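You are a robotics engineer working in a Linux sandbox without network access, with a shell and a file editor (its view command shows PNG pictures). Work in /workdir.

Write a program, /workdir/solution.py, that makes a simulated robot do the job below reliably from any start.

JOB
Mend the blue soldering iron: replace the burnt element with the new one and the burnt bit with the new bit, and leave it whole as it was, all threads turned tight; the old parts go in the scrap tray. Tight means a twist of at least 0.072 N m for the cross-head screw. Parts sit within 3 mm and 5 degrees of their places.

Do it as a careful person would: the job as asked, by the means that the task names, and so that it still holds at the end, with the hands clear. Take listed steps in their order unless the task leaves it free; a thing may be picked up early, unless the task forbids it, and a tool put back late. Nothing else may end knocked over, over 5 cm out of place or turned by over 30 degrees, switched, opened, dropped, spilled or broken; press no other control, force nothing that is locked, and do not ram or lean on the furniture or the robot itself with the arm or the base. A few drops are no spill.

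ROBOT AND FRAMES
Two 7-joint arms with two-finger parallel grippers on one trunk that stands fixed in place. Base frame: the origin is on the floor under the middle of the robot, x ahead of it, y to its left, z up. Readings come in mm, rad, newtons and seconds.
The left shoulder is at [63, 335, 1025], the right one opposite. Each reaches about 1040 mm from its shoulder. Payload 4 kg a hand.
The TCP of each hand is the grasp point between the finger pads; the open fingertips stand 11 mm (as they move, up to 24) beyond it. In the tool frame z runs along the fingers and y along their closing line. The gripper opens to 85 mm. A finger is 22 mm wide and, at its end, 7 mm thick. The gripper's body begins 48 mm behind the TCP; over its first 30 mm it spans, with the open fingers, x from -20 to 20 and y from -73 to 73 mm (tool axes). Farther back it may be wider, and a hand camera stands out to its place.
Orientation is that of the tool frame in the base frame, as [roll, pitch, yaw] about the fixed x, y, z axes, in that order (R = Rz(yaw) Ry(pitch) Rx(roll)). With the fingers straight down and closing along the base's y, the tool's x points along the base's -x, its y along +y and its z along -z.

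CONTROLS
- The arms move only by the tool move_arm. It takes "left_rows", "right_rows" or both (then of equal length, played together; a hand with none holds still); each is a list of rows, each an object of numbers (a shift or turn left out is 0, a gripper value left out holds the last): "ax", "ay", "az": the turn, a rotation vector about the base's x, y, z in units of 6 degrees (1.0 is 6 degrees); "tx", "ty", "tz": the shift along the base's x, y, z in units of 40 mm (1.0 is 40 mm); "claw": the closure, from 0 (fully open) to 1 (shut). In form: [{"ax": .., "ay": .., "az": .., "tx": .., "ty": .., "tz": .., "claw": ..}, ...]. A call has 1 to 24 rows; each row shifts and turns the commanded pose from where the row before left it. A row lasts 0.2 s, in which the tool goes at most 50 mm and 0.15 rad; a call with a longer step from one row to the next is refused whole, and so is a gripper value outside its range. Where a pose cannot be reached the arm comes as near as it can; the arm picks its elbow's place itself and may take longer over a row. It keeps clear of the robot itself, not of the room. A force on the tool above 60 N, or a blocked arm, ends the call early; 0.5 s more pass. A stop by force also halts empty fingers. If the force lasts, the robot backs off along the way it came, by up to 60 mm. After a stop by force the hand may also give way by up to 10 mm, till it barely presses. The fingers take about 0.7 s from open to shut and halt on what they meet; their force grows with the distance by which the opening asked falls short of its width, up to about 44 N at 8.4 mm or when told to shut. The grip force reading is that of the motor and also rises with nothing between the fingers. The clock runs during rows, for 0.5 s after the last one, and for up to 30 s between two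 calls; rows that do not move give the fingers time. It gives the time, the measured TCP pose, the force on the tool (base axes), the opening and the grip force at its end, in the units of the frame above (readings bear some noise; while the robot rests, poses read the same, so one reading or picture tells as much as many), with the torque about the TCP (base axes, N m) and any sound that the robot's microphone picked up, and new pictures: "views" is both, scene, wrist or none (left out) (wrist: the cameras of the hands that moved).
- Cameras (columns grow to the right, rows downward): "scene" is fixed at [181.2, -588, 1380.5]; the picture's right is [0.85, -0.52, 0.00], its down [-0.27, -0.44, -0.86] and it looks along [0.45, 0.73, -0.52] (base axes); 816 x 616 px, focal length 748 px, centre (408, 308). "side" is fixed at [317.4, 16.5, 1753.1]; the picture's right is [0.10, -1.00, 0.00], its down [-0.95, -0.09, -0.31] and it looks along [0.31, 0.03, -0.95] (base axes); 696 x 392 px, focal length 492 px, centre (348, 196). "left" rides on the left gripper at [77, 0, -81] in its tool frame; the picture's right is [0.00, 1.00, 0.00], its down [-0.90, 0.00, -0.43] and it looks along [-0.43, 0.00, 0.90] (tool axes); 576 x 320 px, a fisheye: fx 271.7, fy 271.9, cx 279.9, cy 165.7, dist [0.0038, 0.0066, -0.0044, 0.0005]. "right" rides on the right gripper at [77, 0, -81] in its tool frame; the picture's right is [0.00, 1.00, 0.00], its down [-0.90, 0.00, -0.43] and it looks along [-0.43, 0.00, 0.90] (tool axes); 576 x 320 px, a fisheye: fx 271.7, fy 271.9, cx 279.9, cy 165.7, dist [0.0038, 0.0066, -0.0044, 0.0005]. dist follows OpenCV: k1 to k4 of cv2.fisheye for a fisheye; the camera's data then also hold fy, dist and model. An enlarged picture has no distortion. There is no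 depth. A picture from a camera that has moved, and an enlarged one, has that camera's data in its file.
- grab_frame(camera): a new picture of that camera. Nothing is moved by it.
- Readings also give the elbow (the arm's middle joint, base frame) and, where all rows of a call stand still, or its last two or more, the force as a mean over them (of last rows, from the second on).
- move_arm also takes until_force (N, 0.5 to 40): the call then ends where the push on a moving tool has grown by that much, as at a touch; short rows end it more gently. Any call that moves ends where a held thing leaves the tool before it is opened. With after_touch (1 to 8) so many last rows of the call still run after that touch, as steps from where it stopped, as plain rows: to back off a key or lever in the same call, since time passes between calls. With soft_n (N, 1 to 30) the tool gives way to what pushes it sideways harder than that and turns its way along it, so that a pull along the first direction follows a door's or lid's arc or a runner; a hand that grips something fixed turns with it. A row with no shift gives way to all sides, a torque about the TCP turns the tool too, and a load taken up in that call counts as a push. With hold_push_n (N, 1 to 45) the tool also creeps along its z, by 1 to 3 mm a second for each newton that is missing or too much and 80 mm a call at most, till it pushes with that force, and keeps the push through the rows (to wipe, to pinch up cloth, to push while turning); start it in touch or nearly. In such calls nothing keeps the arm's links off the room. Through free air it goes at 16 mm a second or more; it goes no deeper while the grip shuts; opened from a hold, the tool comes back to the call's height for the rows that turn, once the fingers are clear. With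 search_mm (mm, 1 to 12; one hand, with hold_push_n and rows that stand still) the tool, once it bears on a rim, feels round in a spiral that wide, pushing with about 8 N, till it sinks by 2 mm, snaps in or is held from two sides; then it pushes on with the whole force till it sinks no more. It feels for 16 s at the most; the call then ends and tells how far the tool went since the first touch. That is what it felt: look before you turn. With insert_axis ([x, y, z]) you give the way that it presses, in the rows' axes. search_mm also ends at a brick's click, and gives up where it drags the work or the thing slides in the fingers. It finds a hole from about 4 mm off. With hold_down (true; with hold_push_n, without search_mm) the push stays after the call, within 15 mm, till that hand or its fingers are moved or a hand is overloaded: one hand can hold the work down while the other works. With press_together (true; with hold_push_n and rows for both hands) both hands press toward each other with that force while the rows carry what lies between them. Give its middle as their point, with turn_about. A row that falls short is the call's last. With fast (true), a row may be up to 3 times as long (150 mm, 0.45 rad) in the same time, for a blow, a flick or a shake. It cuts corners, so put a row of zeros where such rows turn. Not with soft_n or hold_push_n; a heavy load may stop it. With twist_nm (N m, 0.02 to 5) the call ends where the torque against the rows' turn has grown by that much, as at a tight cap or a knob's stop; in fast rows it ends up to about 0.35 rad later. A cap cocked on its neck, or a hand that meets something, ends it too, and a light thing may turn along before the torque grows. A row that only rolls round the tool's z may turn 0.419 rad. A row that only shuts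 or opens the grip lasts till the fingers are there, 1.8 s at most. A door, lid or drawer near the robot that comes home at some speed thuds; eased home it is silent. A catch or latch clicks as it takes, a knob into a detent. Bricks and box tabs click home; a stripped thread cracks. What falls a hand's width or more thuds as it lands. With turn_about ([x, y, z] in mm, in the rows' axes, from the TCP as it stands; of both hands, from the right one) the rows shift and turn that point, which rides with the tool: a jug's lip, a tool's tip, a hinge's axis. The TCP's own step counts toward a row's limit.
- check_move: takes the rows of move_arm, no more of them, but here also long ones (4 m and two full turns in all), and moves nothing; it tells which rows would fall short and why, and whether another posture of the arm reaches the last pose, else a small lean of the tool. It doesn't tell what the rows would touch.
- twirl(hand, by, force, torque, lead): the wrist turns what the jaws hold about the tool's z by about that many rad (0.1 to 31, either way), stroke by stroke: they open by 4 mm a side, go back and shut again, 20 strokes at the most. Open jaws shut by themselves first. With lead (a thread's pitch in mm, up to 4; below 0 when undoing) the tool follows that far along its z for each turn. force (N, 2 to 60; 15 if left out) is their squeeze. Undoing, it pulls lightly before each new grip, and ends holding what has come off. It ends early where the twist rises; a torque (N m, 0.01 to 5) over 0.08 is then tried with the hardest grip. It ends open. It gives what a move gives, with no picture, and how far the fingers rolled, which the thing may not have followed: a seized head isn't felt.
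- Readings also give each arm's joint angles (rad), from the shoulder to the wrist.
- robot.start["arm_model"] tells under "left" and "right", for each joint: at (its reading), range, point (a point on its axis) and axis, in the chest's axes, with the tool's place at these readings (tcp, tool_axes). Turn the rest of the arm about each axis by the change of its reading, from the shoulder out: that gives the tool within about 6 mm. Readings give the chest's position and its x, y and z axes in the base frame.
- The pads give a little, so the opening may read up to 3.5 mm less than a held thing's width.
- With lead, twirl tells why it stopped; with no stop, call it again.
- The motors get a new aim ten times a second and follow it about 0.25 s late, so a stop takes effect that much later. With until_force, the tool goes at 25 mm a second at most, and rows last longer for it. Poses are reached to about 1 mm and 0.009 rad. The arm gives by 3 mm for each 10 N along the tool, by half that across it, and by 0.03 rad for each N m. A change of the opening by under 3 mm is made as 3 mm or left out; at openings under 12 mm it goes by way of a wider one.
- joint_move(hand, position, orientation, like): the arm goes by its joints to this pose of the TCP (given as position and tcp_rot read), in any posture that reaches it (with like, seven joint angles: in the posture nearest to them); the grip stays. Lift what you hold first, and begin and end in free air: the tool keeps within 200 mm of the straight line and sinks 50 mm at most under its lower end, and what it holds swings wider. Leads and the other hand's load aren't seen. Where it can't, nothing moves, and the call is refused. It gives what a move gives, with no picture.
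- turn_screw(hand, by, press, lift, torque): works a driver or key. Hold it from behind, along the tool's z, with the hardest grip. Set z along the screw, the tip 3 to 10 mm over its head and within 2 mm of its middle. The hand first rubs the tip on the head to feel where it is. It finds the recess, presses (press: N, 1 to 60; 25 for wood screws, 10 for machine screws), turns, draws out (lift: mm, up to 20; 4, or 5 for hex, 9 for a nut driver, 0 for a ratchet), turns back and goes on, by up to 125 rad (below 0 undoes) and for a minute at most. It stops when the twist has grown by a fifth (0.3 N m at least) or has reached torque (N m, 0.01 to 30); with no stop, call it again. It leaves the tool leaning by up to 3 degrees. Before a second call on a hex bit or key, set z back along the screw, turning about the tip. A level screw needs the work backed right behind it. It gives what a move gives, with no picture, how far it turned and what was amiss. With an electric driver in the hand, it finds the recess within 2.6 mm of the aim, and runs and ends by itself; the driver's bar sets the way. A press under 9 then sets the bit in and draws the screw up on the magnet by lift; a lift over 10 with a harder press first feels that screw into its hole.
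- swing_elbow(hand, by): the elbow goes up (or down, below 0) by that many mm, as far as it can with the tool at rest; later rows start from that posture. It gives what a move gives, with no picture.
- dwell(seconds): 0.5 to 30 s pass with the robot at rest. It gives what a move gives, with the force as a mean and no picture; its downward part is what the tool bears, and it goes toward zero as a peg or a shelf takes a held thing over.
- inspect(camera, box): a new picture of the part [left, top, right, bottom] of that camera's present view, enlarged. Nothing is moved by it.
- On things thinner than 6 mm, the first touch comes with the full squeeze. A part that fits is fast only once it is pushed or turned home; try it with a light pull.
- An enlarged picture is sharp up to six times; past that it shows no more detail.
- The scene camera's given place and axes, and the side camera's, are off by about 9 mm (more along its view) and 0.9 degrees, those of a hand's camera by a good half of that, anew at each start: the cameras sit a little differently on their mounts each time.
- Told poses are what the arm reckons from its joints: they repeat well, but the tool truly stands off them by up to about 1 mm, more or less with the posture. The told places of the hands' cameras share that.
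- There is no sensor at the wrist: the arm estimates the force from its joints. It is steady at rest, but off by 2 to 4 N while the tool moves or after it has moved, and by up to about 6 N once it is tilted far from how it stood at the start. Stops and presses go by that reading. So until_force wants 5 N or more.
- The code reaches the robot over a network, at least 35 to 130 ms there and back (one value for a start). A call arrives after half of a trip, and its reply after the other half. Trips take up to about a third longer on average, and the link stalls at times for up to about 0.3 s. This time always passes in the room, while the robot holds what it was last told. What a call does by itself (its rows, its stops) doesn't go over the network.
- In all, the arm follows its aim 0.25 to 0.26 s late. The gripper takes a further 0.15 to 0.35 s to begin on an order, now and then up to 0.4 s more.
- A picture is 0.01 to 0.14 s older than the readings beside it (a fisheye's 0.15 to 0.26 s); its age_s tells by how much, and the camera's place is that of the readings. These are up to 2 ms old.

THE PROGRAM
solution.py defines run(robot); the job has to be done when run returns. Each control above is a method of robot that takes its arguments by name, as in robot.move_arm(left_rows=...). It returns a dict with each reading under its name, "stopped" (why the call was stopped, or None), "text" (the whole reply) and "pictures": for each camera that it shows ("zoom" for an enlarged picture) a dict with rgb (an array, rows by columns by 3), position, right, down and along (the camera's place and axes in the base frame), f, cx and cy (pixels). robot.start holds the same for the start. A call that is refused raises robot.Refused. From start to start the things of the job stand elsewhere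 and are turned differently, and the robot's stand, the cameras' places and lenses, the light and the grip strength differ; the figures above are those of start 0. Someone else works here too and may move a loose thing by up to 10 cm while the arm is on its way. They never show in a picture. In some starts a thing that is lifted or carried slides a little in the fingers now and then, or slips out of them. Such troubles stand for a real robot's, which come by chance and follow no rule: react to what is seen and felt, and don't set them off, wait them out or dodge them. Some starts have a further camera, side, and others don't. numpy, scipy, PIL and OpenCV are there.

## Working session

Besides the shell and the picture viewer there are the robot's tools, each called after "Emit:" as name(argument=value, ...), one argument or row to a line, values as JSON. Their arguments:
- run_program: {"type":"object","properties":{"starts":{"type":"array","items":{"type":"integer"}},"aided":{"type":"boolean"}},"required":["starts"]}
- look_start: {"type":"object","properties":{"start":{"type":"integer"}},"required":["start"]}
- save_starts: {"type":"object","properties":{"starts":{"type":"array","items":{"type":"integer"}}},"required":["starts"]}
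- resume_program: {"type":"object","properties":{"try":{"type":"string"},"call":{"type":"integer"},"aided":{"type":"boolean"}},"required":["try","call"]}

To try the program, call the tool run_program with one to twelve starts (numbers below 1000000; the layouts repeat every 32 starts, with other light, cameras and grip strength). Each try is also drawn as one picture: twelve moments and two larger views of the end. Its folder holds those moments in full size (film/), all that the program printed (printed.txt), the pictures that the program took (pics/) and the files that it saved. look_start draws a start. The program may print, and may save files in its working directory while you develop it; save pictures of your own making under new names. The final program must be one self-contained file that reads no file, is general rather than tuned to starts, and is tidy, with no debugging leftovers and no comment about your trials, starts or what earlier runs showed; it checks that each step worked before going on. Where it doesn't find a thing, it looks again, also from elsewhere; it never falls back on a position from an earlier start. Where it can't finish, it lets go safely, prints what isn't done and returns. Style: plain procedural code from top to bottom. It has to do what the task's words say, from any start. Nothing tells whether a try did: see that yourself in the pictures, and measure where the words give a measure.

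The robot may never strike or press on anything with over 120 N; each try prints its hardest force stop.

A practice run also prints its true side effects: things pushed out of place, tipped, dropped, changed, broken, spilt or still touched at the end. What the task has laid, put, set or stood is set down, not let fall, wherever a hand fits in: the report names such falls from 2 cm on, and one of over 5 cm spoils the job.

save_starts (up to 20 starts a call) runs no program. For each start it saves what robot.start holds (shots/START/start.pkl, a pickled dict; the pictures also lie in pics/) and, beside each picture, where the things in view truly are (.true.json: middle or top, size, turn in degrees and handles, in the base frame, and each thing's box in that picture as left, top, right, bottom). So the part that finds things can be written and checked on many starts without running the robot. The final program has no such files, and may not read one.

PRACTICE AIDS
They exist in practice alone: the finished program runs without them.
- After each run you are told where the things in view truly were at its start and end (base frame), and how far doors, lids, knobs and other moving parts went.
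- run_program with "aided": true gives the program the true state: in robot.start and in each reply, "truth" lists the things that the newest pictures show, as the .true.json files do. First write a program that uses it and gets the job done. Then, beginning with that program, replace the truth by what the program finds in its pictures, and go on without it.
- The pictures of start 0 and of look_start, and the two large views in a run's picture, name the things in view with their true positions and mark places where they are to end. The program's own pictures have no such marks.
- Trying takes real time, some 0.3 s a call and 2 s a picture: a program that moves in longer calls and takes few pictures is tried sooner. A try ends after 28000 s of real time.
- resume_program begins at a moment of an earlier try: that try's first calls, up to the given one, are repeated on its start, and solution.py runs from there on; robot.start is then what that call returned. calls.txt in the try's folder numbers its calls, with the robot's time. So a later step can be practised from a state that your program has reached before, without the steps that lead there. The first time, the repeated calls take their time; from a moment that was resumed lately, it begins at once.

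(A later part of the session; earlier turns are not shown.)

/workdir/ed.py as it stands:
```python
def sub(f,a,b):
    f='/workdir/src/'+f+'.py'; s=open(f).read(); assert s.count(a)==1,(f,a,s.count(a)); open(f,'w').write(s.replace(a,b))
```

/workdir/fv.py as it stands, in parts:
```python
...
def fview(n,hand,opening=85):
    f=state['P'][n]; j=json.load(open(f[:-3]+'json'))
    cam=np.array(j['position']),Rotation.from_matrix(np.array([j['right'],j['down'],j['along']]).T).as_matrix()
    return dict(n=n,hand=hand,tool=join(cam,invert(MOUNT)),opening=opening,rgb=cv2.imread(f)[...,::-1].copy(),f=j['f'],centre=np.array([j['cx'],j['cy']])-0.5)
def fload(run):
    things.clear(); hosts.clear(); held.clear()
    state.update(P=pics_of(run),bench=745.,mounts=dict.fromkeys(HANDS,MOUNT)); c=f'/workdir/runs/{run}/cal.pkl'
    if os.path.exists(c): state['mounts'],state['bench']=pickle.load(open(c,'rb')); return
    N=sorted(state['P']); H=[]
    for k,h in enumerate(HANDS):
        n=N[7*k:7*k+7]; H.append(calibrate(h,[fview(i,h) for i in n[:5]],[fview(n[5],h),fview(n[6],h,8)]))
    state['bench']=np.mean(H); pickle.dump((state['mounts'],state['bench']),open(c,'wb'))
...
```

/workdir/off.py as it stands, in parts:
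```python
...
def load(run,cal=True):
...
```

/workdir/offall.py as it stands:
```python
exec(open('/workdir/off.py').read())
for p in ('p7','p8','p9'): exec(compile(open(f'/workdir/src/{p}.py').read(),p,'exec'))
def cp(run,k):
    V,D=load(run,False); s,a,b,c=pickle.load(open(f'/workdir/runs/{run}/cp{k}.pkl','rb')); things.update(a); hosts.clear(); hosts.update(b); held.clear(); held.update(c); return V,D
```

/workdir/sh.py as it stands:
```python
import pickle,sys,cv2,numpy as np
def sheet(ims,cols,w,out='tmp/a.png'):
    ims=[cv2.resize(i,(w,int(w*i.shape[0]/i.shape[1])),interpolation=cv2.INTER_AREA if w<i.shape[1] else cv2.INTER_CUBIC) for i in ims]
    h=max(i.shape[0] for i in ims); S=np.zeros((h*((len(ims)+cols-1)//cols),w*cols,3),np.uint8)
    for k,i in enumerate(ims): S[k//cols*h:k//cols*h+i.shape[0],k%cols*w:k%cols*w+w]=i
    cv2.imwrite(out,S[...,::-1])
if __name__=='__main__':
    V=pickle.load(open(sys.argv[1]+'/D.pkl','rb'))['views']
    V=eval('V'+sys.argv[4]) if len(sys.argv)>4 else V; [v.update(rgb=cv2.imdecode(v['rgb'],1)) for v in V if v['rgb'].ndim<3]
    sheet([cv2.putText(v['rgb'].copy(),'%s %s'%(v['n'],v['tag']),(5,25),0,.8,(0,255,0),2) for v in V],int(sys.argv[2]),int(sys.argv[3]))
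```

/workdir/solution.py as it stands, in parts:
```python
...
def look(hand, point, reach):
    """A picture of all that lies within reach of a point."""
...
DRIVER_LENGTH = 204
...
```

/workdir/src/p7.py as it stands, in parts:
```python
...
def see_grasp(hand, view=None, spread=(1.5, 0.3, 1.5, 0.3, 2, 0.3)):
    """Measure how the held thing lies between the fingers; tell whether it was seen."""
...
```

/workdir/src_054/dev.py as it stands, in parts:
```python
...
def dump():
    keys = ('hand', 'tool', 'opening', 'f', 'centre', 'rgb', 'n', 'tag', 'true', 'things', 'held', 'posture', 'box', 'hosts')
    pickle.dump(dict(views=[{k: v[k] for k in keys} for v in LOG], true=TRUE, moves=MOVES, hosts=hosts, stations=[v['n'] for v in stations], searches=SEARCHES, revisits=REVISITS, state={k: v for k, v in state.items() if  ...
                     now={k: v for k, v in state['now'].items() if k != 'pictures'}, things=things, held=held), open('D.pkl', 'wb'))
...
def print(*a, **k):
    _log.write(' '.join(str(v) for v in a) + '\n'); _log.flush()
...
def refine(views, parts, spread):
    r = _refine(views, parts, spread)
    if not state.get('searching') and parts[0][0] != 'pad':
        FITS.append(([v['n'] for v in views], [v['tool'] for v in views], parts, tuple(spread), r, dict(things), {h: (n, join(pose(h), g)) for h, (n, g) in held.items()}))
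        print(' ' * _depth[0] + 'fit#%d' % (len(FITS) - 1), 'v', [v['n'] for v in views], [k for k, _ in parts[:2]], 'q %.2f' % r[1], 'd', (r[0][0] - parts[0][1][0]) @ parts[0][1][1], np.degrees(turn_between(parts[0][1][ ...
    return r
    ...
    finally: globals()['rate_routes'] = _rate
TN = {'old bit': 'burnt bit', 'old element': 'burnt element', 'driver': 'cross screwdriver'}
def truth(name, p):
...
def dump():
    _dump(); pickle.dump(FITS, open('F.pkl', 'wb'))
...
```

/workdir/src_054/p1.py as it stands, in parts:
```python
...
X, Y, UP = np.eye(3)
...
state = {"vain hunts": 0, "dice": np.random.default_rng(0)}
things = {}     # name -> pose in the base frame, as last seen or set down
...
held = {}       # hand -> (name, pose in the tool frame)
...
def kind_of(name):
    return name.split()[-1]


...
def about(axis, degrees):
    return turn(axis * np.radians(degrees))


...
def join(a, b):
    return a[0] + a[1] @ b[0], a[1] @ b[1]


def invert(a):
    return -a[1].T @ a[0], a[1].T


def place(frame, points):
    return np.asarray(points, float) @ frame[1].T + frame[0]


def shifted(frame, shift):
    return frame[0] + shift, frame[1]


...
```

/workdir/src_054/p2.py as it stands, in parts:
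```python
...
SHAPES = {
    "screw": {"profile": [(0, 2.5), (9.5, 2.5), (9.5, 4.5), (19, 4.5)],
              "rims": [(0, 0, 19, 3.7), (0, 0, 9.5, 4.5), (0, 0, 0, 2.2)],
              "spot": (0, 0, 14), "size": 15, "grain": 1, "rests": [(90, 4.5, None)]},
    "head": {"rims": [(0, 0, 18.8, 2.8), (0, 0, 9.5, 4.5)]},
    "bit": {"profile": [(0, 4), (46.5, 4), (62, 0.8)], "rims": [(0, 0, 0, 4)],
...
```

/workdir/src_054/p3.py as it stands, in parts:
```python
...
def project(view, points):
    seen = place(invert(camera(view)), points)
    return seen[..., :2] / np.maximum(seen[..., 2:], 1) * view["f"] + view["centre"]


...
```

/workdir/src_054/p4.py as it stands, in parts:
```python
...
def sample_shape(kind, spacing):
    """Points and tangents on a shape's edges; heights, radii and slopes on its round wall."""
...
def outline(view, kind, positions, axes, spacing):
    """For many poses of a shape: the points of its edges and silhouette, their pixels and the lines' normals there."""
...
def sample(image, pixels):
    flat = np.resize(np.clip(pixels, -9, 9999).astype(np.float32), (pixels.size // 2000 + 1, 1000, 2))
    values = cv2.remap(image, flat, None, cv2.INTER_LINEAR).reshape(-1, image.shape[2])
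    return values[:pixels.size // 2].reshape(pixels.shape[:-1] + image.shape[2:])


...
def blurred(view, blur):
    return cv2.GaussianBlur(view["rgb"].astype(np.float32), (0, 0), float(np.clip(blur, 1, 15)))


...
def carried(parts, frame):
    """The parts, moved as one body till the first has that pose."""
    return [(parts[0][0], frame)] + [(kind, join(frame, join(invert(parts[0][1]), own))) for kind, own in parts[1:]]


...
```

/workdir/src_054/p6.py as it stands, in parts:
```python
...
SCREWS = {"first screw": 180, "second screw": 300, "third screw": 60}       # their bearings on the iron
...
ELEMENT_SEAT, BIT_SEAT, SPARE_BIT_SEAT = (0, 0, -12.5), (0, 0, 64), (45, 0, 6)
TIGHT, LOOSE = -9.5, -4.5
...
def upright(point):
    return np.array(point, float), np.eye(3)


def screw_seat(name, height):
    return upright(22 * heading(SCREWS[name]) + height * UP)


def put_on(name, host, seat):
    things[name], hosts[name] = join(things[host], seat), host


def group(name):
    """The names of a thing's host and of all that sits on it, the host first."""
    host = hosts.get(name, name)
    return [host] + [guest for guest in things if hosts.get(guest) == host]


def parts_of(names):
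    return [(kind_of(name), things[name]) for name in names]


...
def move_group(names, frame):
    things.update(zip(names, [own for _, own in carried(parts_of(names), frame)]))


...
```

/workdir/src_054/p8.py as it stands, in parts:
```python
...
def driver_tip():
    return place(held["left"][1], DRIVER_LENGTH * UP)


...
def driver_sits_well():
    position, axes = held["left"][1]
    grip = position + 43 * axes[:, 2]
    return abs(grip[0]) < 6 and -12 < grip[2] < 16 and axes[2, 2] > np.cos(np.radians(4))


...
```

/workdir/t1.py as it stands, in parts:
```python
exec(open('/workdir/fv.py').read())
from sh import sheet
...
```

```bash
cd /workdir && cat off.py | head -40; cat > t_d1.py <<'E'
exec(open('/workdir/offall.py').read())
from sh import sheet
def draw(view,parts,c,r=110,k=3):
    im=cv2.resize(view['rgb'],None,fx=k,fy=k,interpolation=cv2.INTER_CUBIC)
    for (kind,f),colour in zip(parts,((0,255,0),(255,0,0))):
        _,px,nm=outline(view,kind,f[0][None],f[1][None],1.5)
        for p,n in zip(px[0],nm[0]):
            if n.any(): cv2.circle(im,tuple(((p+0.5)*k-0.5).round().astype(int).tolist()),2,colour,-1)
    c=((project(view,c)+0.5)*k).astype(int); r*=k
    return np.pad(im,((2*r,2*r),(r,r),(0,0)))[c[1]:c[1]+int(2.5*r),c[0]+r//2:c[0]+3*r//2]
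I=[]
for run,ids in (('056_start1020',(17,25,34,43)),('056_start28',(28,32,49,59))):
    V,D=load(run,False); VN={v['n']:v for v in V}; F=pickle.load(open(f'runs/{run}/F.pkl','rb'))
    for i in ids:
        v=dict(VN[F[i][0][0]],tool=F[i][1][0]); P=[carried(F[j][2],F[j][4][0])[1] for j in (i,i+1)]
        I.append(draw(v,P,place(P[0][1],204*UP)))
cv2.imwrite('tmp/a.png',cv2.resize(np.hstack(I),None,fx=0.72,fy=0.72,interpolation=cv2.INTER_AREA)[...,::-1])
E
python t_d1.py
```

```text
import pickle,os,sys
for p in ('p1','p2','p3','p4','p5','p6'):
    if os.path.exists(f'/workdir/src/{p}.py'): exec(compile(open(f'/workdir/src/{p}.py').read(),p,'exec'))
from sh import sheet
np.set_printoptions(precision=2,suppress=True,linewidth=200)
def load(run,cal=True):
    D=pickle.load(open(f'/workdir/runs/{run}/D.pkl','rb')); V=D['views']; [v.update(rgb=cv2.imdecode(v['rgb'],1)) for v in V if v['rgb'].ndim<3]; state.clear(); state["vain hunts"]=0; state.update(D["state"]); things.clear(); state['now']=D['now']
    stations[:]=[v for v in V if v['n'] in D.get('stations',())]
    if cal and state['mounts']['left'][0][0]==77:
        f=f'/workdir/runs/{run}/cal.pkl'
        if not os.path.exists(f):
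            z=[calibrate(h,[v for v in V if v['hand']==h and v['tag']=='survey'],[v for v in V if v['hand']==h and v['tag'] in('open','shut')]) for h in HANDS]
            pickle.dump((state['mounts'],z),open(f,'wb'))
        state['mounts'],z=pickle.load(open(f,'rb')); state['bench']=np.mean(z)
    return V,D
def draw(v,parts,im=None,spacing=1.5,occl=True):
    im=v['rgb'].copy() if im is None else im
    for kind,f in parts:
        P,U,N=[a[0] for a in outline(v,kind,f[0][None],f[1][None],spacing)]
        hid=~N.any(1)
        if occl:
            if kind!='pad': hid|=behind_fingers(v,P)
            for k,g in parts: hid|=behind_part(v,P,k,g)
        for u in U[~hid]:
            if abs(u).max()<5000: cv2.circle(im,tuple(np.round(u*16).astype(int)),10,(0,255,0),-1,cv2.LINE_AA,4)
    return im
def old(run):
    out=[]
    for e in pickle.load(open(f'/workdir/runs/{run}/D.pkl','rb'))['log']:
        p=e['pic']
        if 'along' not in p or e['hand'] not in HANDS: continue
        A=Rotation.from_matrix(np.array([p[k] for k in('right','down','along')]).T).as_matrix()
        out.append(dict(hand=e['hand'],tool=join((np.array(p['position']),A),invert(MOUNT)),opening=e['w'][e['hand']],f=p['f'],centre=np.array([p['cx'],p['cy']])-.5,rgb=p['rgb'],tag=e['tag'],truth=e['truth']))
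    return out
import json,glob
def pics(run,hand,opening):
    out=[]
    for f in sorted(glob.glob(f'/workdir/runs/{run}/pics/*zoom.json')):
        p=json.load(open(f))
        A=Rotation.from_matrix(np.array([p[k] for k in('right','down','along')]).T).as_matrix()
```

View /workdir/tmp/a.png

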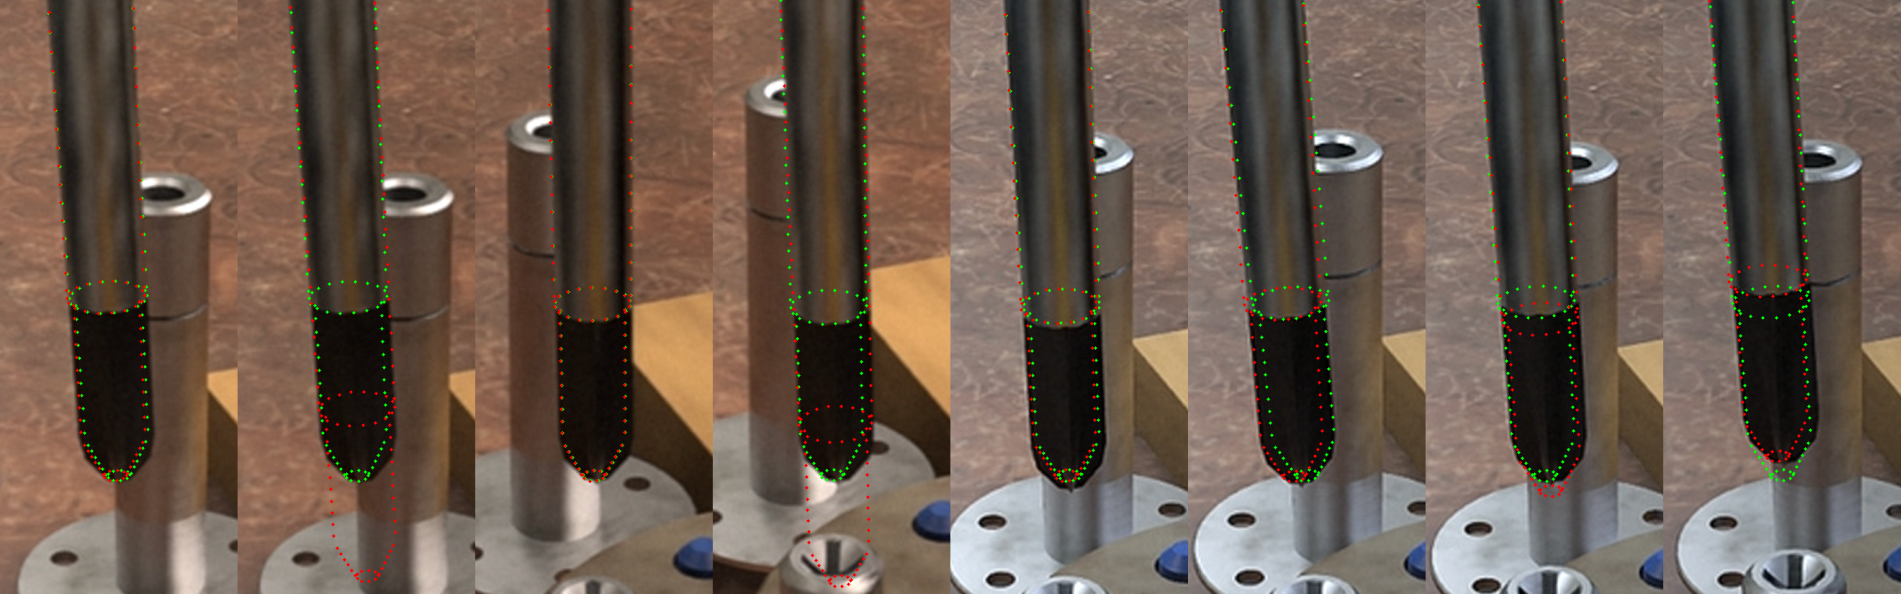

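```bash
cd /workdir && cat > t_d2.py <<'E'
import os; os.environ['OMP_NUM_THREADS']=os.environ['OPENBLAS_NUM_THREADS']='1'
exec(open('/workdir/offall.py').read())
from multiprocessing import Pool
BASE=SHAPES['driver']['profile'][:13]
VAR={'old':[(188.5,3),(188.5,2.55),(200.5,2.55),(204,0.9)],
     '2.8':[(188.5,3),(188.5,2.8),(200.5,2.8),(204,0.9)],
     '3.0':[(200.5,3),(204,0.9)],
     '3.0b':[(201,3),(204,1.1)],
     }
def job(run):
    cv2.setNumThreads(1)
    V,D=load(run,False); VN={v['n']:v for v in V}; F=pickle.load(open(f'runs/{run}/F.pkl','rb')); out=[]
    F=[f for f in F if f[2][-1][0]=='driver' and f[3][:2] in((2.5,0.05),(0.05,1),(1.5,0.3),(2,0.5))]
    for ns,tools,parts,spread,r,th,hd in F[::1 if '056' in run else 3]:
        v=dict(VN[ns[0]],tool=tools[0]); things.clear(); things.update(th); held.clear(); o=dict(run=run,n=ns[0],watch=spread[0] in(2.5,0.05),main=spread[0]==2.5)
        for k,tip in VAR.items():
            SHAPES['driver']['profile']=BASE+tip; sample_shape.cache_clear()
            f,q=refine([v],parts,spread); P=carried(parts,f); g,q2=refine([v],parts,2.5*np.array(spread))
            riv=[refine([v],carried(P,shifted(f,d*P[1][1][1][:,2])),np.minimum(spread,(1,1,0.5,1,1,1)))[1] for d in (10,-5)]
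            T=lambda f:place(invert(parts[0][1]),place(carried(parts,f)[1][1],204*UP))
            o[k]=np.r_[q,q2,riv,T(f),T(g)]
        out.append(o)
    return out
R=[os.path.basename(os.path.dirname(f)) for f in sorted(glob.glob('runs/05*/D.pkl')+glob.glob('runs/03[34]*/D.pkl'))]
with Pool(2) as P: W=sum(P.map(job,R,1),[])
pickle.dump(W,open('tmp/D2.pkl','wb'))
for sel in (True,False):
  S=[w for w in W if w['watch']==sel]; print('watch',sel,len(S))
  for k in VAR:
    A=np.array([w[k] for w in S]); O=np.array([w['old'] for w in S])
    print(k,'q',np.percentile(A[:,0],(0,2,10,50)),'margin +10',np.percentile(A[:,0]-A[:,2],(0,2,10,50)),'-5',np.percentile(A[:,0]-A[:,3],(0,2,10,50)),'near/far',np.percentile(np.linalg.norm(A[:,4:7]-A[:,7:],axis=1),(50,90,98,100)),'vs old',np.median(A[:,4:7]-O[:,4:7],0))
E
time python t_d2.py
```

```text
watch True 299
old q [0.28 0.4  0.43 0.52] margin +10 [-0.19 -0.07 -0.02  0.06] -5 [-0.04  0.04  0.07  0.12] near/far [ 0.02  0.35 10.74 15.71] vs old [0. 0. 0.]
2.8 q [0.39 0.4  0.44 0.53] margin +10 [-0.08 -0.04  0.01  0.07] -5 [-0.02  0.02  0.04  0.09] near/far [ 0.03  0.19  9.27 16.05] vs old [ 0.01  0.   -0.01]
3.0 q [0.3  0.35 0.38 0.45] margin +10 [-0.05 -0.02 -0.    0.02] -5 [-0.01  0.    0.03  0.07] near/far [ 0.05  0.37 13.98 15.92] vs old [ 0.03  0.   -0.02]
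3.0b q [0.32 0.34 0.39 0.46] margin +10 [-0.09 -0.02 -0.    0.03] -5 [-0.02  0.01  0.03  0.07] near/far [ 0.05  0.49 13.83 15.99] vs old [ 0.03  0.   -0.01]
watch False 46
old q [0.42 0.42 0.47 0.61] margin +10 [-0.07  0.01  0.06  0.12] -5 [-0.06 -0.05 -0.02  0.08] near/far [ 8.09 13.73 14.41 14.45] vs old [0. 0. 0.]
2.8 q [0.4  0.41 0.47 0.61] margin +10 [-0.07 -0.02  0.05  0.12] -5 [-0.14 -0.07 -0.04  0.08] near/far [ 7.75 13.23 14.32 14.4 ] vs old [0. 0. 0.]
3.0 q [0.42 0.42 0.47 0.62] margin +10 [-0.06  0.03  0.07  0.12] -5 [-0.06 -0.06 -0.03  0.08] near/far [ 7.79 14.01 15.51 16.22] vs old [-0.01 -0.    0.02]
3.0b q [0.42 0.42 0.46 0.62] margin +10 [-0.08  0.04  0.06  0.12] -5 [-0.07 -0.04 -0.03  0.07] near/far [ 7.85 14.05 15.47 15.84] vs old [ 0. -0.  0.]
real	5m24.481s
user	9m33.148s
sys	1m1.615s
```

```bash
cd /workdir && cat > t_d3.py <<'E'
import os; os.environ['OMP_NUM_THREADS']=os.environ['OPENBLAS_NUM_THREADS']='1'
exec(open('/workdir/offall.py').read())
Z=np.arange(180,216,2.)
A=[]
for run in [os.path.basename(os.path.dirname(f)) for f in sorted(glob.glob('runs/05*/D.pkl')+glob.glob('runs/03[0-4]*/D.pkl'))]:
    V,D=load(run,False); VN={v['n']:v for v in V}; F=pickle.load(open(f'runs/{run}/F.pkl','rb')); B=[]
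    for ns,tools,parts,spread,r,th,hd in F:
        if parts[-1][0]=='driver' and spread[:2]==(2.5,0.05):
            v=dict(VN[ns[0]],tool=tools[0]); f=carried(parts,r[0])[1][1]
            g=sample(blurred(v,2),project(v,place(f,np.outer(Z,UP)))).mean(1); B.append(np.r_[g,v['rgb'].mean()])
    if B:
        B=np.array(B); A.append(B); t=B[:,6:12].max(1); print(run,len(B),'tip max',np.percentile(t,(50,90,100)).round(),'mean',np.percentile(B[:,-1],(0,50,100)).round(),'ratio',np.percentile(t/B[:,-1],(50,90,100)))
A=np.vstack(A); R=A[:,:-1]/A[:,-1:]
print(Z); print(np.percentile(R,(1,10,50,90,99),axis=0))
E
python t_d3.py
```

```text
030_start11 39 tip max [20. 23. 24.] mean [ 81.  91. 124.] ratio [0.22 0.25 0.26]
030_start30 39 tip max [14. 17. 20.] mean [ 86.  96. 107.] ratio [0.15 0.18 0.19]
030_start38 80 tip max [16. 26. 32.] mean [ 77.  95. 125.] ratio [0.17 0.26 0.3 ]
030_start48 83 tip max [20. 29. 34.] mean [ 88. 113. 142.] ratio [0.19 0.23 0.27]
031_start21 40 tip max [14. 17. 19.] mean [ 71.  84. 102.] ratio [0.17 0.2  0.21]
031_start4 39 tip max [17. 21. 22.] mean [ 82.  98. 118.] ratio [0.18 0.22 0.23]
033_start13 34 tip max [24. 26. 28.] mean [ 89. 126. 143.] ratio [0.2  0.23 0.25]
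033_start18 40 tip max [18. 21. 24.] mean [ 74. 112. 135.] ratio [0.19 0.23 0.25]
033_start26 40 tip max [13. 16. 19.] mean [ 69.  91. 104.] ratio [0.15 0.18 0.21]
033_start7 40 tip max [18. 21. 22.] mean [ 79.  99. 123.] ratio [0.18 0.24 0.25]
034_start3 76 tip max [18. 23. 28.] mean [ 80. 103. 124.] ratio [0.17 0.21 0.23]
034_start5 76 tip max [17. 25. 29.] mean [ 81. 101. 121.] ratio [0.17 0.23 0.26]
050_start1001 36 tip max [17. 19. 20.] mean [ 88. 103. 118.] ratio [0.17 0.18 0.19]
050_start1006 36 tip max [22. 24. 60.] mean [ 86. 122. 135.] ratio [0.18 0.26 0.49]
050_start1008 36 tip max [18. 21. 22.] mean [ 87. 110. 129.] ratio [0.17 0.22 0.22]
052_start1011 36 tip max [11. 12. 13.] mean [ 65.  81. 100.] ratio [0.13 0.17 0.18]
053_start1010 75 tip max [24. 33. 38.] mean [ 85. 124. 169.] ratio [0.21 0.25 0.26]
053_start1011 75 tip max [13. 18. 24.] mean [ 63.  86. 117.] ratio [0.16 0.18 0.2 ]
053_start25 80 tip max [19. 23. 27.] mean [ 76. 107. 139.] ratio [0.18 0.22 0.24]
053_start30 75 tip max [17. 26. 30.] mean [ 87. 101. 124.] ratio [0.17 0.24 0.27]
056_start1020 12 tip max [19. 21. 22.] mean [ 93.  98. 101.] ratio [0.19 0.21 0.22]
056_start28 12 tip max [22. 24. 26.] mean [ 98. 107. 114.] ratio [0.21 0.22 0.26]
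[180. 182. 184. 186. 188. 190. 192. 194. 196. 198. 200. 202. 204. 206. 208. 210. 212. 214.]
[[0.24 0.25 0.26 0.28 0.29 0.17 0.07 0.07 0.07 0.07 0.07 0.07 0.15 0.55 0.48 0.47 0.55 0.51]
 [0.33 0.35 0.37 0.4  0.41 0.22 0.1  0.09 0.09 0.09 0.09 0.1  0.2  0.82 0.73 0.76 0.75 0.78]
 [0.57 0.59 0.59 0.61 0.6  0.34 0.16 0.16 0.16 0.17 0.16 0.17 0.27 1.25 1.23 1.28 1.3  1.28]
 [0.67 0.7  0.7  0.71 0.71 0.51 0.2  0.21 0.21 0.22 0.22 0.23 0.36 1.57 1.61 1.84 1.95 1.86]
 [0.72 0.75 0.76 0.77 0.77 0.56 0.24 0.24 0.25 0.26 0.26 0.26 0.51 2.3  2.39 2.36 2.33 2.35]]
```

```bash
cd /workdir && python - <<'E'
from ed import sub
sub('p2','''(188.5, 3), (188.5, 2.55),
                           (200.5, 2.55), (204, 0.9)],''','''(188.5, 3), (188.5, 2.8),
                           (200.5, 2.8), (204, 0.9)],''')
sub('p7','''def fit_grasp(hand, view, spread, slide=0, swing=0):
''','''def black_end(view, frame):
    """The share of the driver's end that is black in a view; its edges alone would fit anywhere along the shaft."""
    pixels = project(view, place(frame, np.outer(range(192, 204, 2), UP)))
    return np.mean(sample(blurred(view, 2), pixels).mean(1) < 0.35 * view["rgb"].mean())


def fit_grasp(hand, view, spread, slide=0, swing=0):
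''')
sub('p7','''    frame, quality = refine([view], parts, spread)
    return carried(parts, frame)[1][1], quality
''','''    pivot, quality = refine([view], parts, spread)
    frame = carried(parts, pivot)[1][1]
    if name == "driver" and view["hand"] != hand:
        quality += 0.3 * (black_end(view, frame) - 0.7)
    return frame, quality
''')
E
cat > t_d4.py <<'E'
# see_grasp of the watched driver, from disturbed guesses
import os,sys; os.environ['OMP_NUM_THREADS']=os.environ['OPENBLAS_NUM_THREADS']='1'
exec(open('/workdir/offall.py').read())
from multiprocessing import Pool
def use(src):
    for p in ('p2','p7'): exec(compile(open(f'/workdir/{src}/{p}.py').read(),p,'exec'),globals())
    sample_shape.cache_clear()
def pose(h): return state['tool']
def job(run):
    cv2.setNumThreads(1); dice=np.random.default_rng(0)
    V,D=load(run,False); VN={v['n']:v for v in V}; F=pickle.load(open(f'runs/{run}/F.pkl','rb')); out=[]
    F=[f for f in F if f[2][-1][0]=='driver' and f[3][:2]==(2.5,0.05)]
    for ns,tools,parts,spread,r,th,hd in F[::1 if '056' in run else 4]:
        v=dict(VN[ns[0]],tool=tools[0]); things.clear(); things.update(th); held.clear()
        state['tool']=join(parts[0][1],upright(-16*UP)); good=join(invert(state['tool']),carried(parts,r[0])[1][1]); tip=place(good,204*UP)
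        G=[join(invert(state['tool']),parts[1][1]),join((np.array([dice.uniform(-3,3),0,dice.uniform(-9,9)]),about(Y,dice.uniform(-2.5,2.5))),good)]
        o=[]
        for src in ('src_054','src'):
            use(src)
            for g in G:
                held['left']='driver',g; ok=see_grasp('left',v,spread); o.append((ok,np.linalg.norm(driver_tip()-tip)))
        out.append((run,ns[0],o))
    return out
R=[os.path.basename(os.path.dirname(f)) for f in sorted(glob.glob('runs/05*/D.pkl')+glob.glob('runs/03[34]*/D.pkl'))]
with Pool(2) as P: W=sum(P.map(job,R,1),[])
A=np.array([w[2] for w in W],float); print(len(A))
for k,t in enumerate(('old as run','old disturbed','new as run','new disturbed')):
    ok=A[:,k,0]>0; e=A[ok,k,1]; print(t,'unseen',(~ok).sum(),'error',np.percentile(e,(50,90,98,100)),'>1.5:',(e>1.5).sum(),'>4:',(e>4).sum())
print([(w[0],w[1],np.round(w[2],1).tolist()) for w in W if w[2][2][1]>1 or w[2][3][1]>3])
E
time python t_d4.py
```

```text
214
old as run unseen 1 error [0.01 0.02 0.06 2.42] >1.5: 1 >4: 0
old disturbed unseen 1 error [0.2  6.44 8.31 9.86] >1.5: 48 >4: 38
new as run unseen 0 error [0.09 0.26 0.37 1.24] >1.5: 0 >4: 0
new disturbed unseen 3 error [ 0.21  1.17  3.94 12.35] >1.5: 17 >4: 5
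[('033_start18', 287, [[1.0, 0.0], [1.0, 0.1], [1.0, 0.0], [0.0, 10.0]]), ('033_start26', 414, [[1.0, 0.0], [1.0, 6.4], [1.0, 0.3], [1.0, 4.3]]), ('033_start7', 354, [[1.0, 0.0], [1.0, 6.4], [1.0, 0.1], [1.0, 6.5]]), ('050_start1006', 185, [[1.0, 0.5], [1.0, 5.4], [1.0, 1.1], [1.0, 2.2]]), ('050_start1006', 291, [[1.0, 0.0], [1.0, 9.9], [1.0, 0.1], [0.0, 9.9]]), ('050_start1006', 330, [[1.0, 0.0], [1.0, 6.5], [1.0, 0.0], [1.0, 12.3]]), ('053_start1010', 283, [[1.0, 0.0], [1.0, 0.0], [1.0, 0.0], [0.0, 10.0]]), ('053_start30', 287, [[1.0, 0.0], [1.0, 0.2], [1.0, 0.1], [1.0, 6.4]]), ('056_start1020', 186, [[1.0, 0.0], [1.0, 8.3], [1.0, 0.2], [1.0, 6.2]]), ('056_start28', 212, [[1.0, 0.0], [1.0, 3.3], [1.0, 1.2], [1.0, 1.1]])]
real	1m57.751s
user	3m26.223s
sys	0m25.714s
```

```bash
cd /workdir && cat > t_d5.py <<'E'
exec(open('/workdir/fv.py').read())
fload('055_start1020')
def pose(h): return state['tool']
held['left']='driver',upright((0,0,-43))
v=fview(203,'left',31); state['tool']=v['tool']; print(see_grasp('left',v),driver_tip())
things['iron']=upright((625,20,882)); put_on('old element','iron',upright(ELEMENT_SEAT))
for n in SCREWS: put_on(n,'iron',screw_seat(n,TIGHT))
def iron(n,h): return refine([fview(n,h,31 if h=='left' else 60)],parts_of(group('iron')),(2,2,2,0,0,0.7))[0]
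seen=iron(206,'right'); move_group(group('iron'),iron(207,'left'))
def w(n,spread):
    v=fview(n,'right',60); v['tool']=shifted(v['tool'],things['iron'][0]-seen[0])
    q=[fit_grasp('left',v,k*np.array(spread))[1] for k in (1,2.5)]; ok=see_grasp('left',v,spread); print(n,np.array(q),ok,driver_tip(),place(held['left'][1],43*UP),driver_sits_well()); return ok
S=(2.5,0.05,3,0.02,1.5,0)
state['tool']=fview(207,'left')['tool']; axis=-state['tool'][1][:,2]; w(208,S)
state['tool']=fview(211,'left')['tool']; w(212,S)
def spin(d):
    t=place(pose('left'),driver_tip()); R=about(axis,d); state['tool']=(t+R@(pose('left')[0]-t),R@pose('left')[1])
spin(-90); s=np.array((0.05,1,0.05,0.5,0.02,0))
for n in (214,215,216):
    if w(n,s): break
    s=s*1.5
spin(-90); w(218,S)
E
SRC=src_054 python t_d5.py; python t_d5.py
```

```text
True [  6.45   0.94 164.54]
208 [0.42 0.43] True [  8.47   0.94 166.17] [7.81 0.32 5.17] False
212 [0.39 0.39] True [  9.16   0.94 164.58] [7.98 0.32 3.58] False
214 [0.31 0.31] True [  9.16   0.84 164.58] [7.98 0.18 3.58] False
218 [0.33 0.33] True [  8.71   0.84 164.83] [8.07 0.18 3.83] False
True [  6.38   0.91 164.47]
208 [0.54 0.54] True [  8.6    0.91 166.18] [7.39 0.32 5.18] False
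212 [0.5  0.52] True [  9.36   0.91 164.61] [7.42 0.32 3.62] False
214 [0.49 0.49] True [  9.36   1.04 164.61] [7.42 0.26 3.62] False
218 [0.5  0.46] True [  9.53   1.04 164.83] [6.76 0.26 3.86] False
```

```bash
cd /workdir && python - <<'E'
from ed import sub
sub('p7','''    frame, quality = far if far[1] > near[1] + 0.08 else near
    if kind_of(name) == "element":''','''    if name == "driver" and view["hand"] != hand:
        slid = [fit_grasp(hand, view, np.r_[wider[:2], 1, wider[3:]], slide) for slide in range(-9, 10, 3)]
        far = max(far, *slid, key=lambda each: each[1])
    frame, quality = far if far[1] > near[1] + 0.08 else near
    if kind_of(name) == "element":''')
E
time python t_d4.py; python t_d5.py
```

```text
214
old as run unseen 1 error [0.01 0.02 0.06 2.42] >1.5: 1 >4: 0
old disturbed unseen 1 error [0.2  6.44 8.31 9.86] >1.5: 48 >4: 38
new as run unseen 0 error [0.09 0.26 0.37 1.24] >1.5: 0 >4: 0
new disturbed unseen 1 error [ 0.21  0.86  2.01 16.75] >1.5: 11 >4: 1
[('050_start1006', 185, [[1.0, 0.5], [1.0, 5.4], [1.0, 1.1], [1.0, 2.2]]), ('050_start1006', 291, [[1.0, 0.0], [1.0, 9.9], [1.0, 0.1], [0.0, 9.9]]), ('050_start1006', 330, [[1.0, 0.0], [1.0, 6.5], [1.0, 0.0], [1.0, 16.8]]), ('056_start28', 212, [[1.0, 0.0], [1.0, 3.3], [1.0, 1.2], [1.0, 1.1]])]
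True [  6.38   0.91 164.47]
208 [0.54 0.54] True [  8.6    0.91 166.18] [7.39 0.32 5.18] False
212 [0.5  0.52] True [  9.36   0.91 164.61] [7.42 0.32 3.62] False
214 [0.49 0.49] True [  9.36   1.04 164.61] [7.42 0.26 3.62] False
218 [0.5  0.46] True [  9.53   1.04 164.83] [6.76 0.26 3.86] False
real	4m53.392s
user	8m21.936s
sys	1m3.707s
```

```bash
cd /workdir && cat > t_d6.py <<'E'
exec(open('/workdir/t_d4.py').read().split("def job")[0])
def job(run):
    cv2.setNumThreads(1)
    V,D=load(run,False); VN={v['n']:v for v in V}; F=pickle.load(open(f'runs/{run}/F.pkl','rb')); out=[]
    for ns,tools,parts,spread,r,th,hd in [f for f in F if f[2][-1][0]=='driver' and f[3][:2] in((2.5,0.05),(0.05,1))]:
        if 'old element' not in th or th['old element'][0][2]<800:
            if ns[0]%3: continue
        v=dict(VN[ns[0]],tool=tools[0]); things.clear(); things.update(th); held.clear()
        state['tool']=join(parts[0][1],upright(-16*UP)); tip=place(carried(parts,r[0])[1][1],204*UP)
        held['left']='driver',join(invert(state['tool']),parts[1][1]); wider=2.5*np.array(spread)
        C=[fit_grasp('left',v,spread),fit_grasp('left',v,wider)]+[fit_grasp('left',v,np.r_[wider[:2],1,wider[3:]],s) for s in range(-9,10,3)]
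        c=project(v,tip).astype(int)
        out.append((run,ns[0],np.array([(q,np.linalg.norm(place(f,204*UP)-tip)) for f,q in C]),np.pad(v['rgb'],((200,200),(200,200),(0,0)))[c[1]:c[1]+330,c[0]+100:c[0]+300]))
    return out
R=[os.path.basename(os.path.dirname(f)) for f in sorted(glob.glob('runs/05*/D.pkl')+glob.glob('runs/03[34]*/D.pkl'))]
with Pool(2) as P: W=sum(P.map(job,R,1),[])
pickle.dump(W,open('tmp/D6.pkl','wb'))
m=np.array([w[2][w[2][:,1]>2.5,0].max(initial=0)-w[2][0,0] for w in W]); print(len(W),'wrong minus near',np.sort(m)[-15:],'near q',np.sort([w[2][0,0] for w in W])[:8],'near err',np.sort([w[2][0,1] for w in W])[-8:])
o=np.argsort(-m)[:8]; print([W[i][:2] for i in o]); cv2.imwrite('tmp/a.png',np.hstack([W[i][3] for i in o])[...,::-1])
E
time python t_d6.py
```

```text
663 wrong minus near [-0.02 -0.02 -0.02 -0.02 -0.01 -0.01 -0.01  0.    0.    0.01  0.01  0.01  0.01  0.02  0.04] near q [0.38 0.44 0.44 0.45 0.46 0.46 0.47 0.47] near err [0.44 0.45 0.49 0.72 0.97 1.09 1.13 1.24]
[('056_start28', 178), ('053_start25', 247), ('033_start7', 416), ('056_start28', 186), ('053_start1011', 185), ('033_start13', 284), ('056_start28', 245), ('056_start28', 166)]
real	6m57.970s
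user	11m35.420s
sys	1m46.339s
```

```bash
cd /workdir && cp src_054/p7.py src/p7.py && python - <<'E'
from ed import sub
sub('p7','def see_grasp(hand, view=None, spread=','def see_grasp(hand, spread=')
sub('p7','    view = view or look(hand, place(join','    view = look(hand, place(join')
sub('p8','''def watch(name, iron_seen,''','''def fit_tip(view, spread, slide=0):
    """Fit the held driver to a view of its tip. Edges would fit anywhere along the shaft, so its black end counts."""
    frame, quality = fit_grasp("left", view, spread, slide)
    pixels = project(view, place(frame, np.outer(range(DRIVER_LENGTH - 12, DRIVER_LENGTH, 2), UP)))
    black = sample(blurred(view, 2), pixels).mean(1) < 0.35 * view["rgb"].mean()
    return frame, quality + 0.3 * (black.mean() - 0.7)


def see_tip(view, spread):
    """Measure from the side how the driver lies between the fingers; tell whether its tip was seen."""
    near, wider = fit_tip(view, spread), 2.5 * np.array(spread)
    slid = [fit_tip(view, np.r_[wider[:2], 1, wider[3:]], slide) for slide in range(-9, 10, 3)]
    far = max(fit_tip(view, wider), *slid, key=lambda each: each[1])
    frame, quality = far if far[1] > near[1] + 0.08 else near
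    if quality > 0.3:
        held["left"] = "driver", join(invert(pose("left")), frame)
    return quality > 0.3


def watch(name, iron_seen,''')
sub('p8','if see_grasp("left", view, spread) and','if see_tip(view, spread) and')
E
grep -n "see_grasp\|see_tip" src/p*.py
sed -i "s/ok=see_grasp('left',v,spread)/ok=see_tip(v,spread)/; s/print(see_grasp('left',v),/look=lambda *a:v; print(see_grasp('left'),/" t_d5.py && python t_d5.py
cat src/p[1-9].py > solution.py && cp solution.py final_057.py && rm -rf src_057 && cp -r src src_057 && python -c "import ast;ast.parse(open('solution.py').read())" && awk 'length>120' solution.py | wc -l; diff final_054.py final_057.py
```

```text
src/p7.py:106:def see_grasp(hand, spread=(1.5, 0.3, 1.5, 0.3, 2, 0.3)):
src/p7.py:270:        if not see_grasp(hand) and depth:
src/p8.py:26:    see_grasp(giver, spread=(2, 0.5, 2, 0.5, 2, 0.5))
src/p8.py:101:def see_tip(view, spread):
src/p8.py:127:        if see_tip(view, spread) and quality > 0.1 and not hole_shows(view, name):
src/p8.py:207:    if not see_grasp("left"):
True [  6.38   0.91 164.47]
208 [0.45 0.45] True [  8.6    0.91 166.18] [7.39 0.32 5.18] False
212 [0.41 0.43] True [  9.36   0.91 164.61] [7.42 0.32 3.62] False
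214 [0.4 0.4] True [  9.36   1.04 164.61] [7.42 0.26 3.62] False
218 [0.41 0.42] True [  9.53   1.04 164.83] [6.76 0.26 3.86] False
0
438,439c438,439
<                            (94.5, 13.1), (97.5, 12.7), (100.5, 11.5), (103.1, 8), (104, 3), (188.5, 3), (188.5, 2.55),
<                            (200.5, 2.55), (204, 0.9)],
---
>                            (94.5, 13.1), (97.5, 12.7), (100.5, 11.5), (103.1, 8), (104, 3), (188.5, 3), (188.5, 2.8),
>                            (200.5, 2.8), (204, 0.9)],
1290c1290
< def see_grasp(hand, view=None, spread=(1.5, 0.3, 1.5, 0.3, 2, 0.3)):
---
> def see_grasp(hand, spread=(1.5, 0.3, 1.5, 0.3, 2, 0.3)):
1294c1294
<     view = view or look(hand, place(join(pose(hand), grasp), shape["spot"]), shape["size"] + 15)
---
>     view = look(hand, place(join(pose(hand), grasp), shape["spot"]), shape["size"] + 15)
1567a1568,1586
> def fit_tip(view, spread, slide=0):
>     """Fit the held driver to a view of its tip. Edges would fit anywhere along the shaft, so its black end counts."""
>     frame, quality = fit_grasp("left", view, spread, slide)
>     pixels = project(view, place(frame, np.outer(range(DRIVER_LENGTH - 12, DRIVER_LENGTH, 2), UP)))
>     black = sample(blurred(view, 2), pixels).mean(1) < 0.35 * view["rgb"].mean()
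>     return frame, quality + 0.3 * (black.mean() - 0.7)
> 
> 
> def see_tip(view, spread):
>     """Measure from the side how the driver lies between the fingers; tell whether its tip was seen."""
>     near, wider = fit_tip(view, spread), 2.5 * np.array(spread)
>     slid = [fit_tip(view, np.r_[wider[:2], 1, wider[3:]], slide) for slide in range(-9, 10, 3)]
>     far = max(fit_tip(view, wider), *slid, key=lambda each: each[1])
>     frame, quality = far if far[1] > near[1] + 0.08 else near
>     if quality > 0.3:
>         held["left"] = "driver", join(invert(pose("left")), frame)
>     return quality > 0.3
> 
> 
1583c1602
<         if see_grasp("left", view, spread) and quality > 0.1 and not hole_shows(view, name):
---
>         if see_tip(view, spread) and quality > 0.1 and not hole_shows(view, name):
```

Emit:
run_program(
  starts=[1021,1022,1023,1024],
)

```text
start 1021: the program ran to its end; ended at 2298 s after 1116 calls; force stops 0; side effects: none; picture: runs/057_start1021/film.png
truly, at the start (base frame, mm): new element middle [473.0, 374.0, 789.0], turned 35.0 degrees; new bit middle [452.0, 185.0, 777.0], turned -111.0 degrees; cross-head screw middle [586.0, 89.0, 882.0], turned -90.0 degrees; cross-head screw middle [553.0, 70.0, 882.0], turned -90.0 degrees; burnt element middle [575.0, 70.0, 918.0], turned -90.0 degrees; burnt bit middle [575.0, 70.0, 977.0], turned -90.0 degrees; iron scrap top [643.0, -321.0, 744.0], turned -109.0 degrees; cross screwdriver middle [400.0, -40.0, 755.0], turned 100.0 degrees
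truly, at the end (base frame, mm): new element middle [575.0, 70.0, 918.0], turned 30.0 degrees; new bit middle [575.0, 70.0, 977.0], turned -84.0 degrees; cross-head screw middle [586.0, 51.0, 882.0], turned 93.0 degrees; cross-head screw middle [586.0, 89.0, 882.0], turned 76.0 degrees; cross-head screw middle [553.0, 70.0, 882.0], turned 59.0 degrees; burnt element middle [638.0, -338.0, 764.0], turned -148.0 degrees; burnt bit middle [655.0, -291.0, 748.0], turned -108.0 degrees; iron scrap top [644.0, -320.0, 744.0], turned -108.0 degrees; spares block middle [468.0, 227.0, 751.0], turned -111.0 degrees
The iron is mended.

start 1022: the program ran to its end; ended at 2778 s after 1326 calls; force stops 0; side effects: none; picture: runs/057_start1022/film.png
truly, at the start (base frame, mm): new element middle [561.0, 94.0, 789.0], turned 141.0 degrees; new bit middle [687.0, 287.0, 777.0], turned -108.0 degrees; cross-head screw middle [636.0, 51.0, 882.0], turned -90.0 degrees; cross-head screw middle [603.0, 70.0, 882.0], turned -90.0 degrees; burnt element middle [625.0, 70.0, 918.0], turned -90.0 degrees; burnt bit middle [625.0, 70.0, 977.0], turned -90.0 degrees; iron scrap top [679.0, -315.0, 744.0], turned -80.0 degrees
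truly, at the end (base frame, mm): new element middle [625.0, 70.0, 918.0], turned 150.0 degrees; new bit middle [625.0, 70.0, 977.0], turned -125.0 degrees; cross-head screw middle [636.0, 51.0, 882.0], turned 96.0 degrees; cross-head screw middle [636.0, 89.0, 882.0], turned 63.0 degrees; cross-head screw middle [603.0, 70.0, 882.0], turned -48.0 degrees; burnt element middle [680.0, -324.0, 764.0], turned 141.0 degrees; burnt bit middle [673.0, -279.0, 748.0], turned 100.0 degrees; iron scrap top [679.0, -315.0, 744.0], turned -80.0 degrees
Trouble in taking out the first screw: the first screw does not come off
The iron is mended.

start 1023: the program ran to its end; ended at 2275 s after 1125 calls; force stops 0; side effects: none; picture: runs/057_start1023/film.png
truly, at the start (base frame, mm): new element middle [468.0, 372.0, 789.0], turned 169.0 degrees; new bit middle [572.0, 254.0, 777.0], turned -108.0 degrees; cross-head screw middle [586.0, 51.0, 882.0], turned -90.0 degrees; cross-head screw middle [586.0, 89.0, 882.0], turned -90.0 degrees; cross-head screw middle [553.0, 70.0, 882.0], turned -90.0 degrees; burnt element middle [575.0, 70.0, 918.0], turned -90.0 degrees; burnt bit middle [575.0, 70.0, 977.0], turned -90.0 degrees; iron scrap top [648.0, -319.0, 744.0], turned -118.0 degrees; cross screwdriver middle [472.0, -86.0, 755.0], turned 74.0 degrees
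truly, at the end (base frame, mm): new element middle [575.0, 70.0, 918.0], turned 151.0 degrees; new bit middle [575.0, 70.0, 977.0], turned -108.0 degrees; cross-head screw middle [586.0, 51.0, 882.0], turned 119.0 degrees; cross-head screw middle [586.0, 89.0, 882.0], turned 87.0 degrees; cross-head screw middle [553.0, 70.0, 882.0], turned 58.0 degrees; burnt element middle [640.0, -332.0, 764.0], turned -160.0 degrees; burnt bit middle [660.0, -295.0, 748.0], turned -119.0 degrees; iron scrap top [648.0, -320.0, 744.0], turned -119.0 degrees; spares block middle [587.0, 296.0, 751.0], turned -108.0 degrees
The iron is mended.

start 1024: the program ran to its end; ended at 2352 s after 1170 calls; force stops 0; side effects: none; picture: runs/057_start1024/film.png
truly, at the start (base frame, mm): new element middle [552.0, 212.0, 789.0], turned 19.0 degrees; new bit middle [654.0, 275.0, 777.0], turned -89.0 degrees; cross-head screw middle [636.0, 101.0, 882.0], turned -90.0 degrees; cross-head screw middle [636.0, 139.0, 882.0], turned -90.0 degrees; cross-head screw middle [603.0, 120.0, 882.0], turned -90.0 degrees; burnt element middle [625.0, 120.0, 918.0], turned -90.0 degrees; burnt bit middle [625.0, 120.0, 977.0], turned -90.0 degrees; iron scrap top [656.0, -191.0, 744.0], turned -108.0 degrees; cross screwdriver middle [498.0, -128.0, 755.0], turned 107.0 degrees; scrap tray middle [656.0, -191.0, 752.0], turned -108.0 degrees
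truly, at the end (base frame, mm): new element middle [625.0, 120.0, 918.0], turned 30.0 degrees; new bit middle [626.0, 120.0, 977.0], turned -108.0 degrees; cross-head screw middle [636.0, 101.0, 882.0], turned 89.0 degrees; cross-head screw middle [636.0, 139.0, 882.0], turned 56.0 degrees; cross-head screw middle [603.0, 120.0, 882.0], turned 57.0 degrees; burnt element middle [660.0, -179.0, 764.0], turned -150.0 degrees; burnt bit middle [649.0, -219.0, 748.0], turned -108.0 degrees; iron scrap top [657.0, -191.0, 744.0], turned -108.0 degrees
The iron is mended.
```

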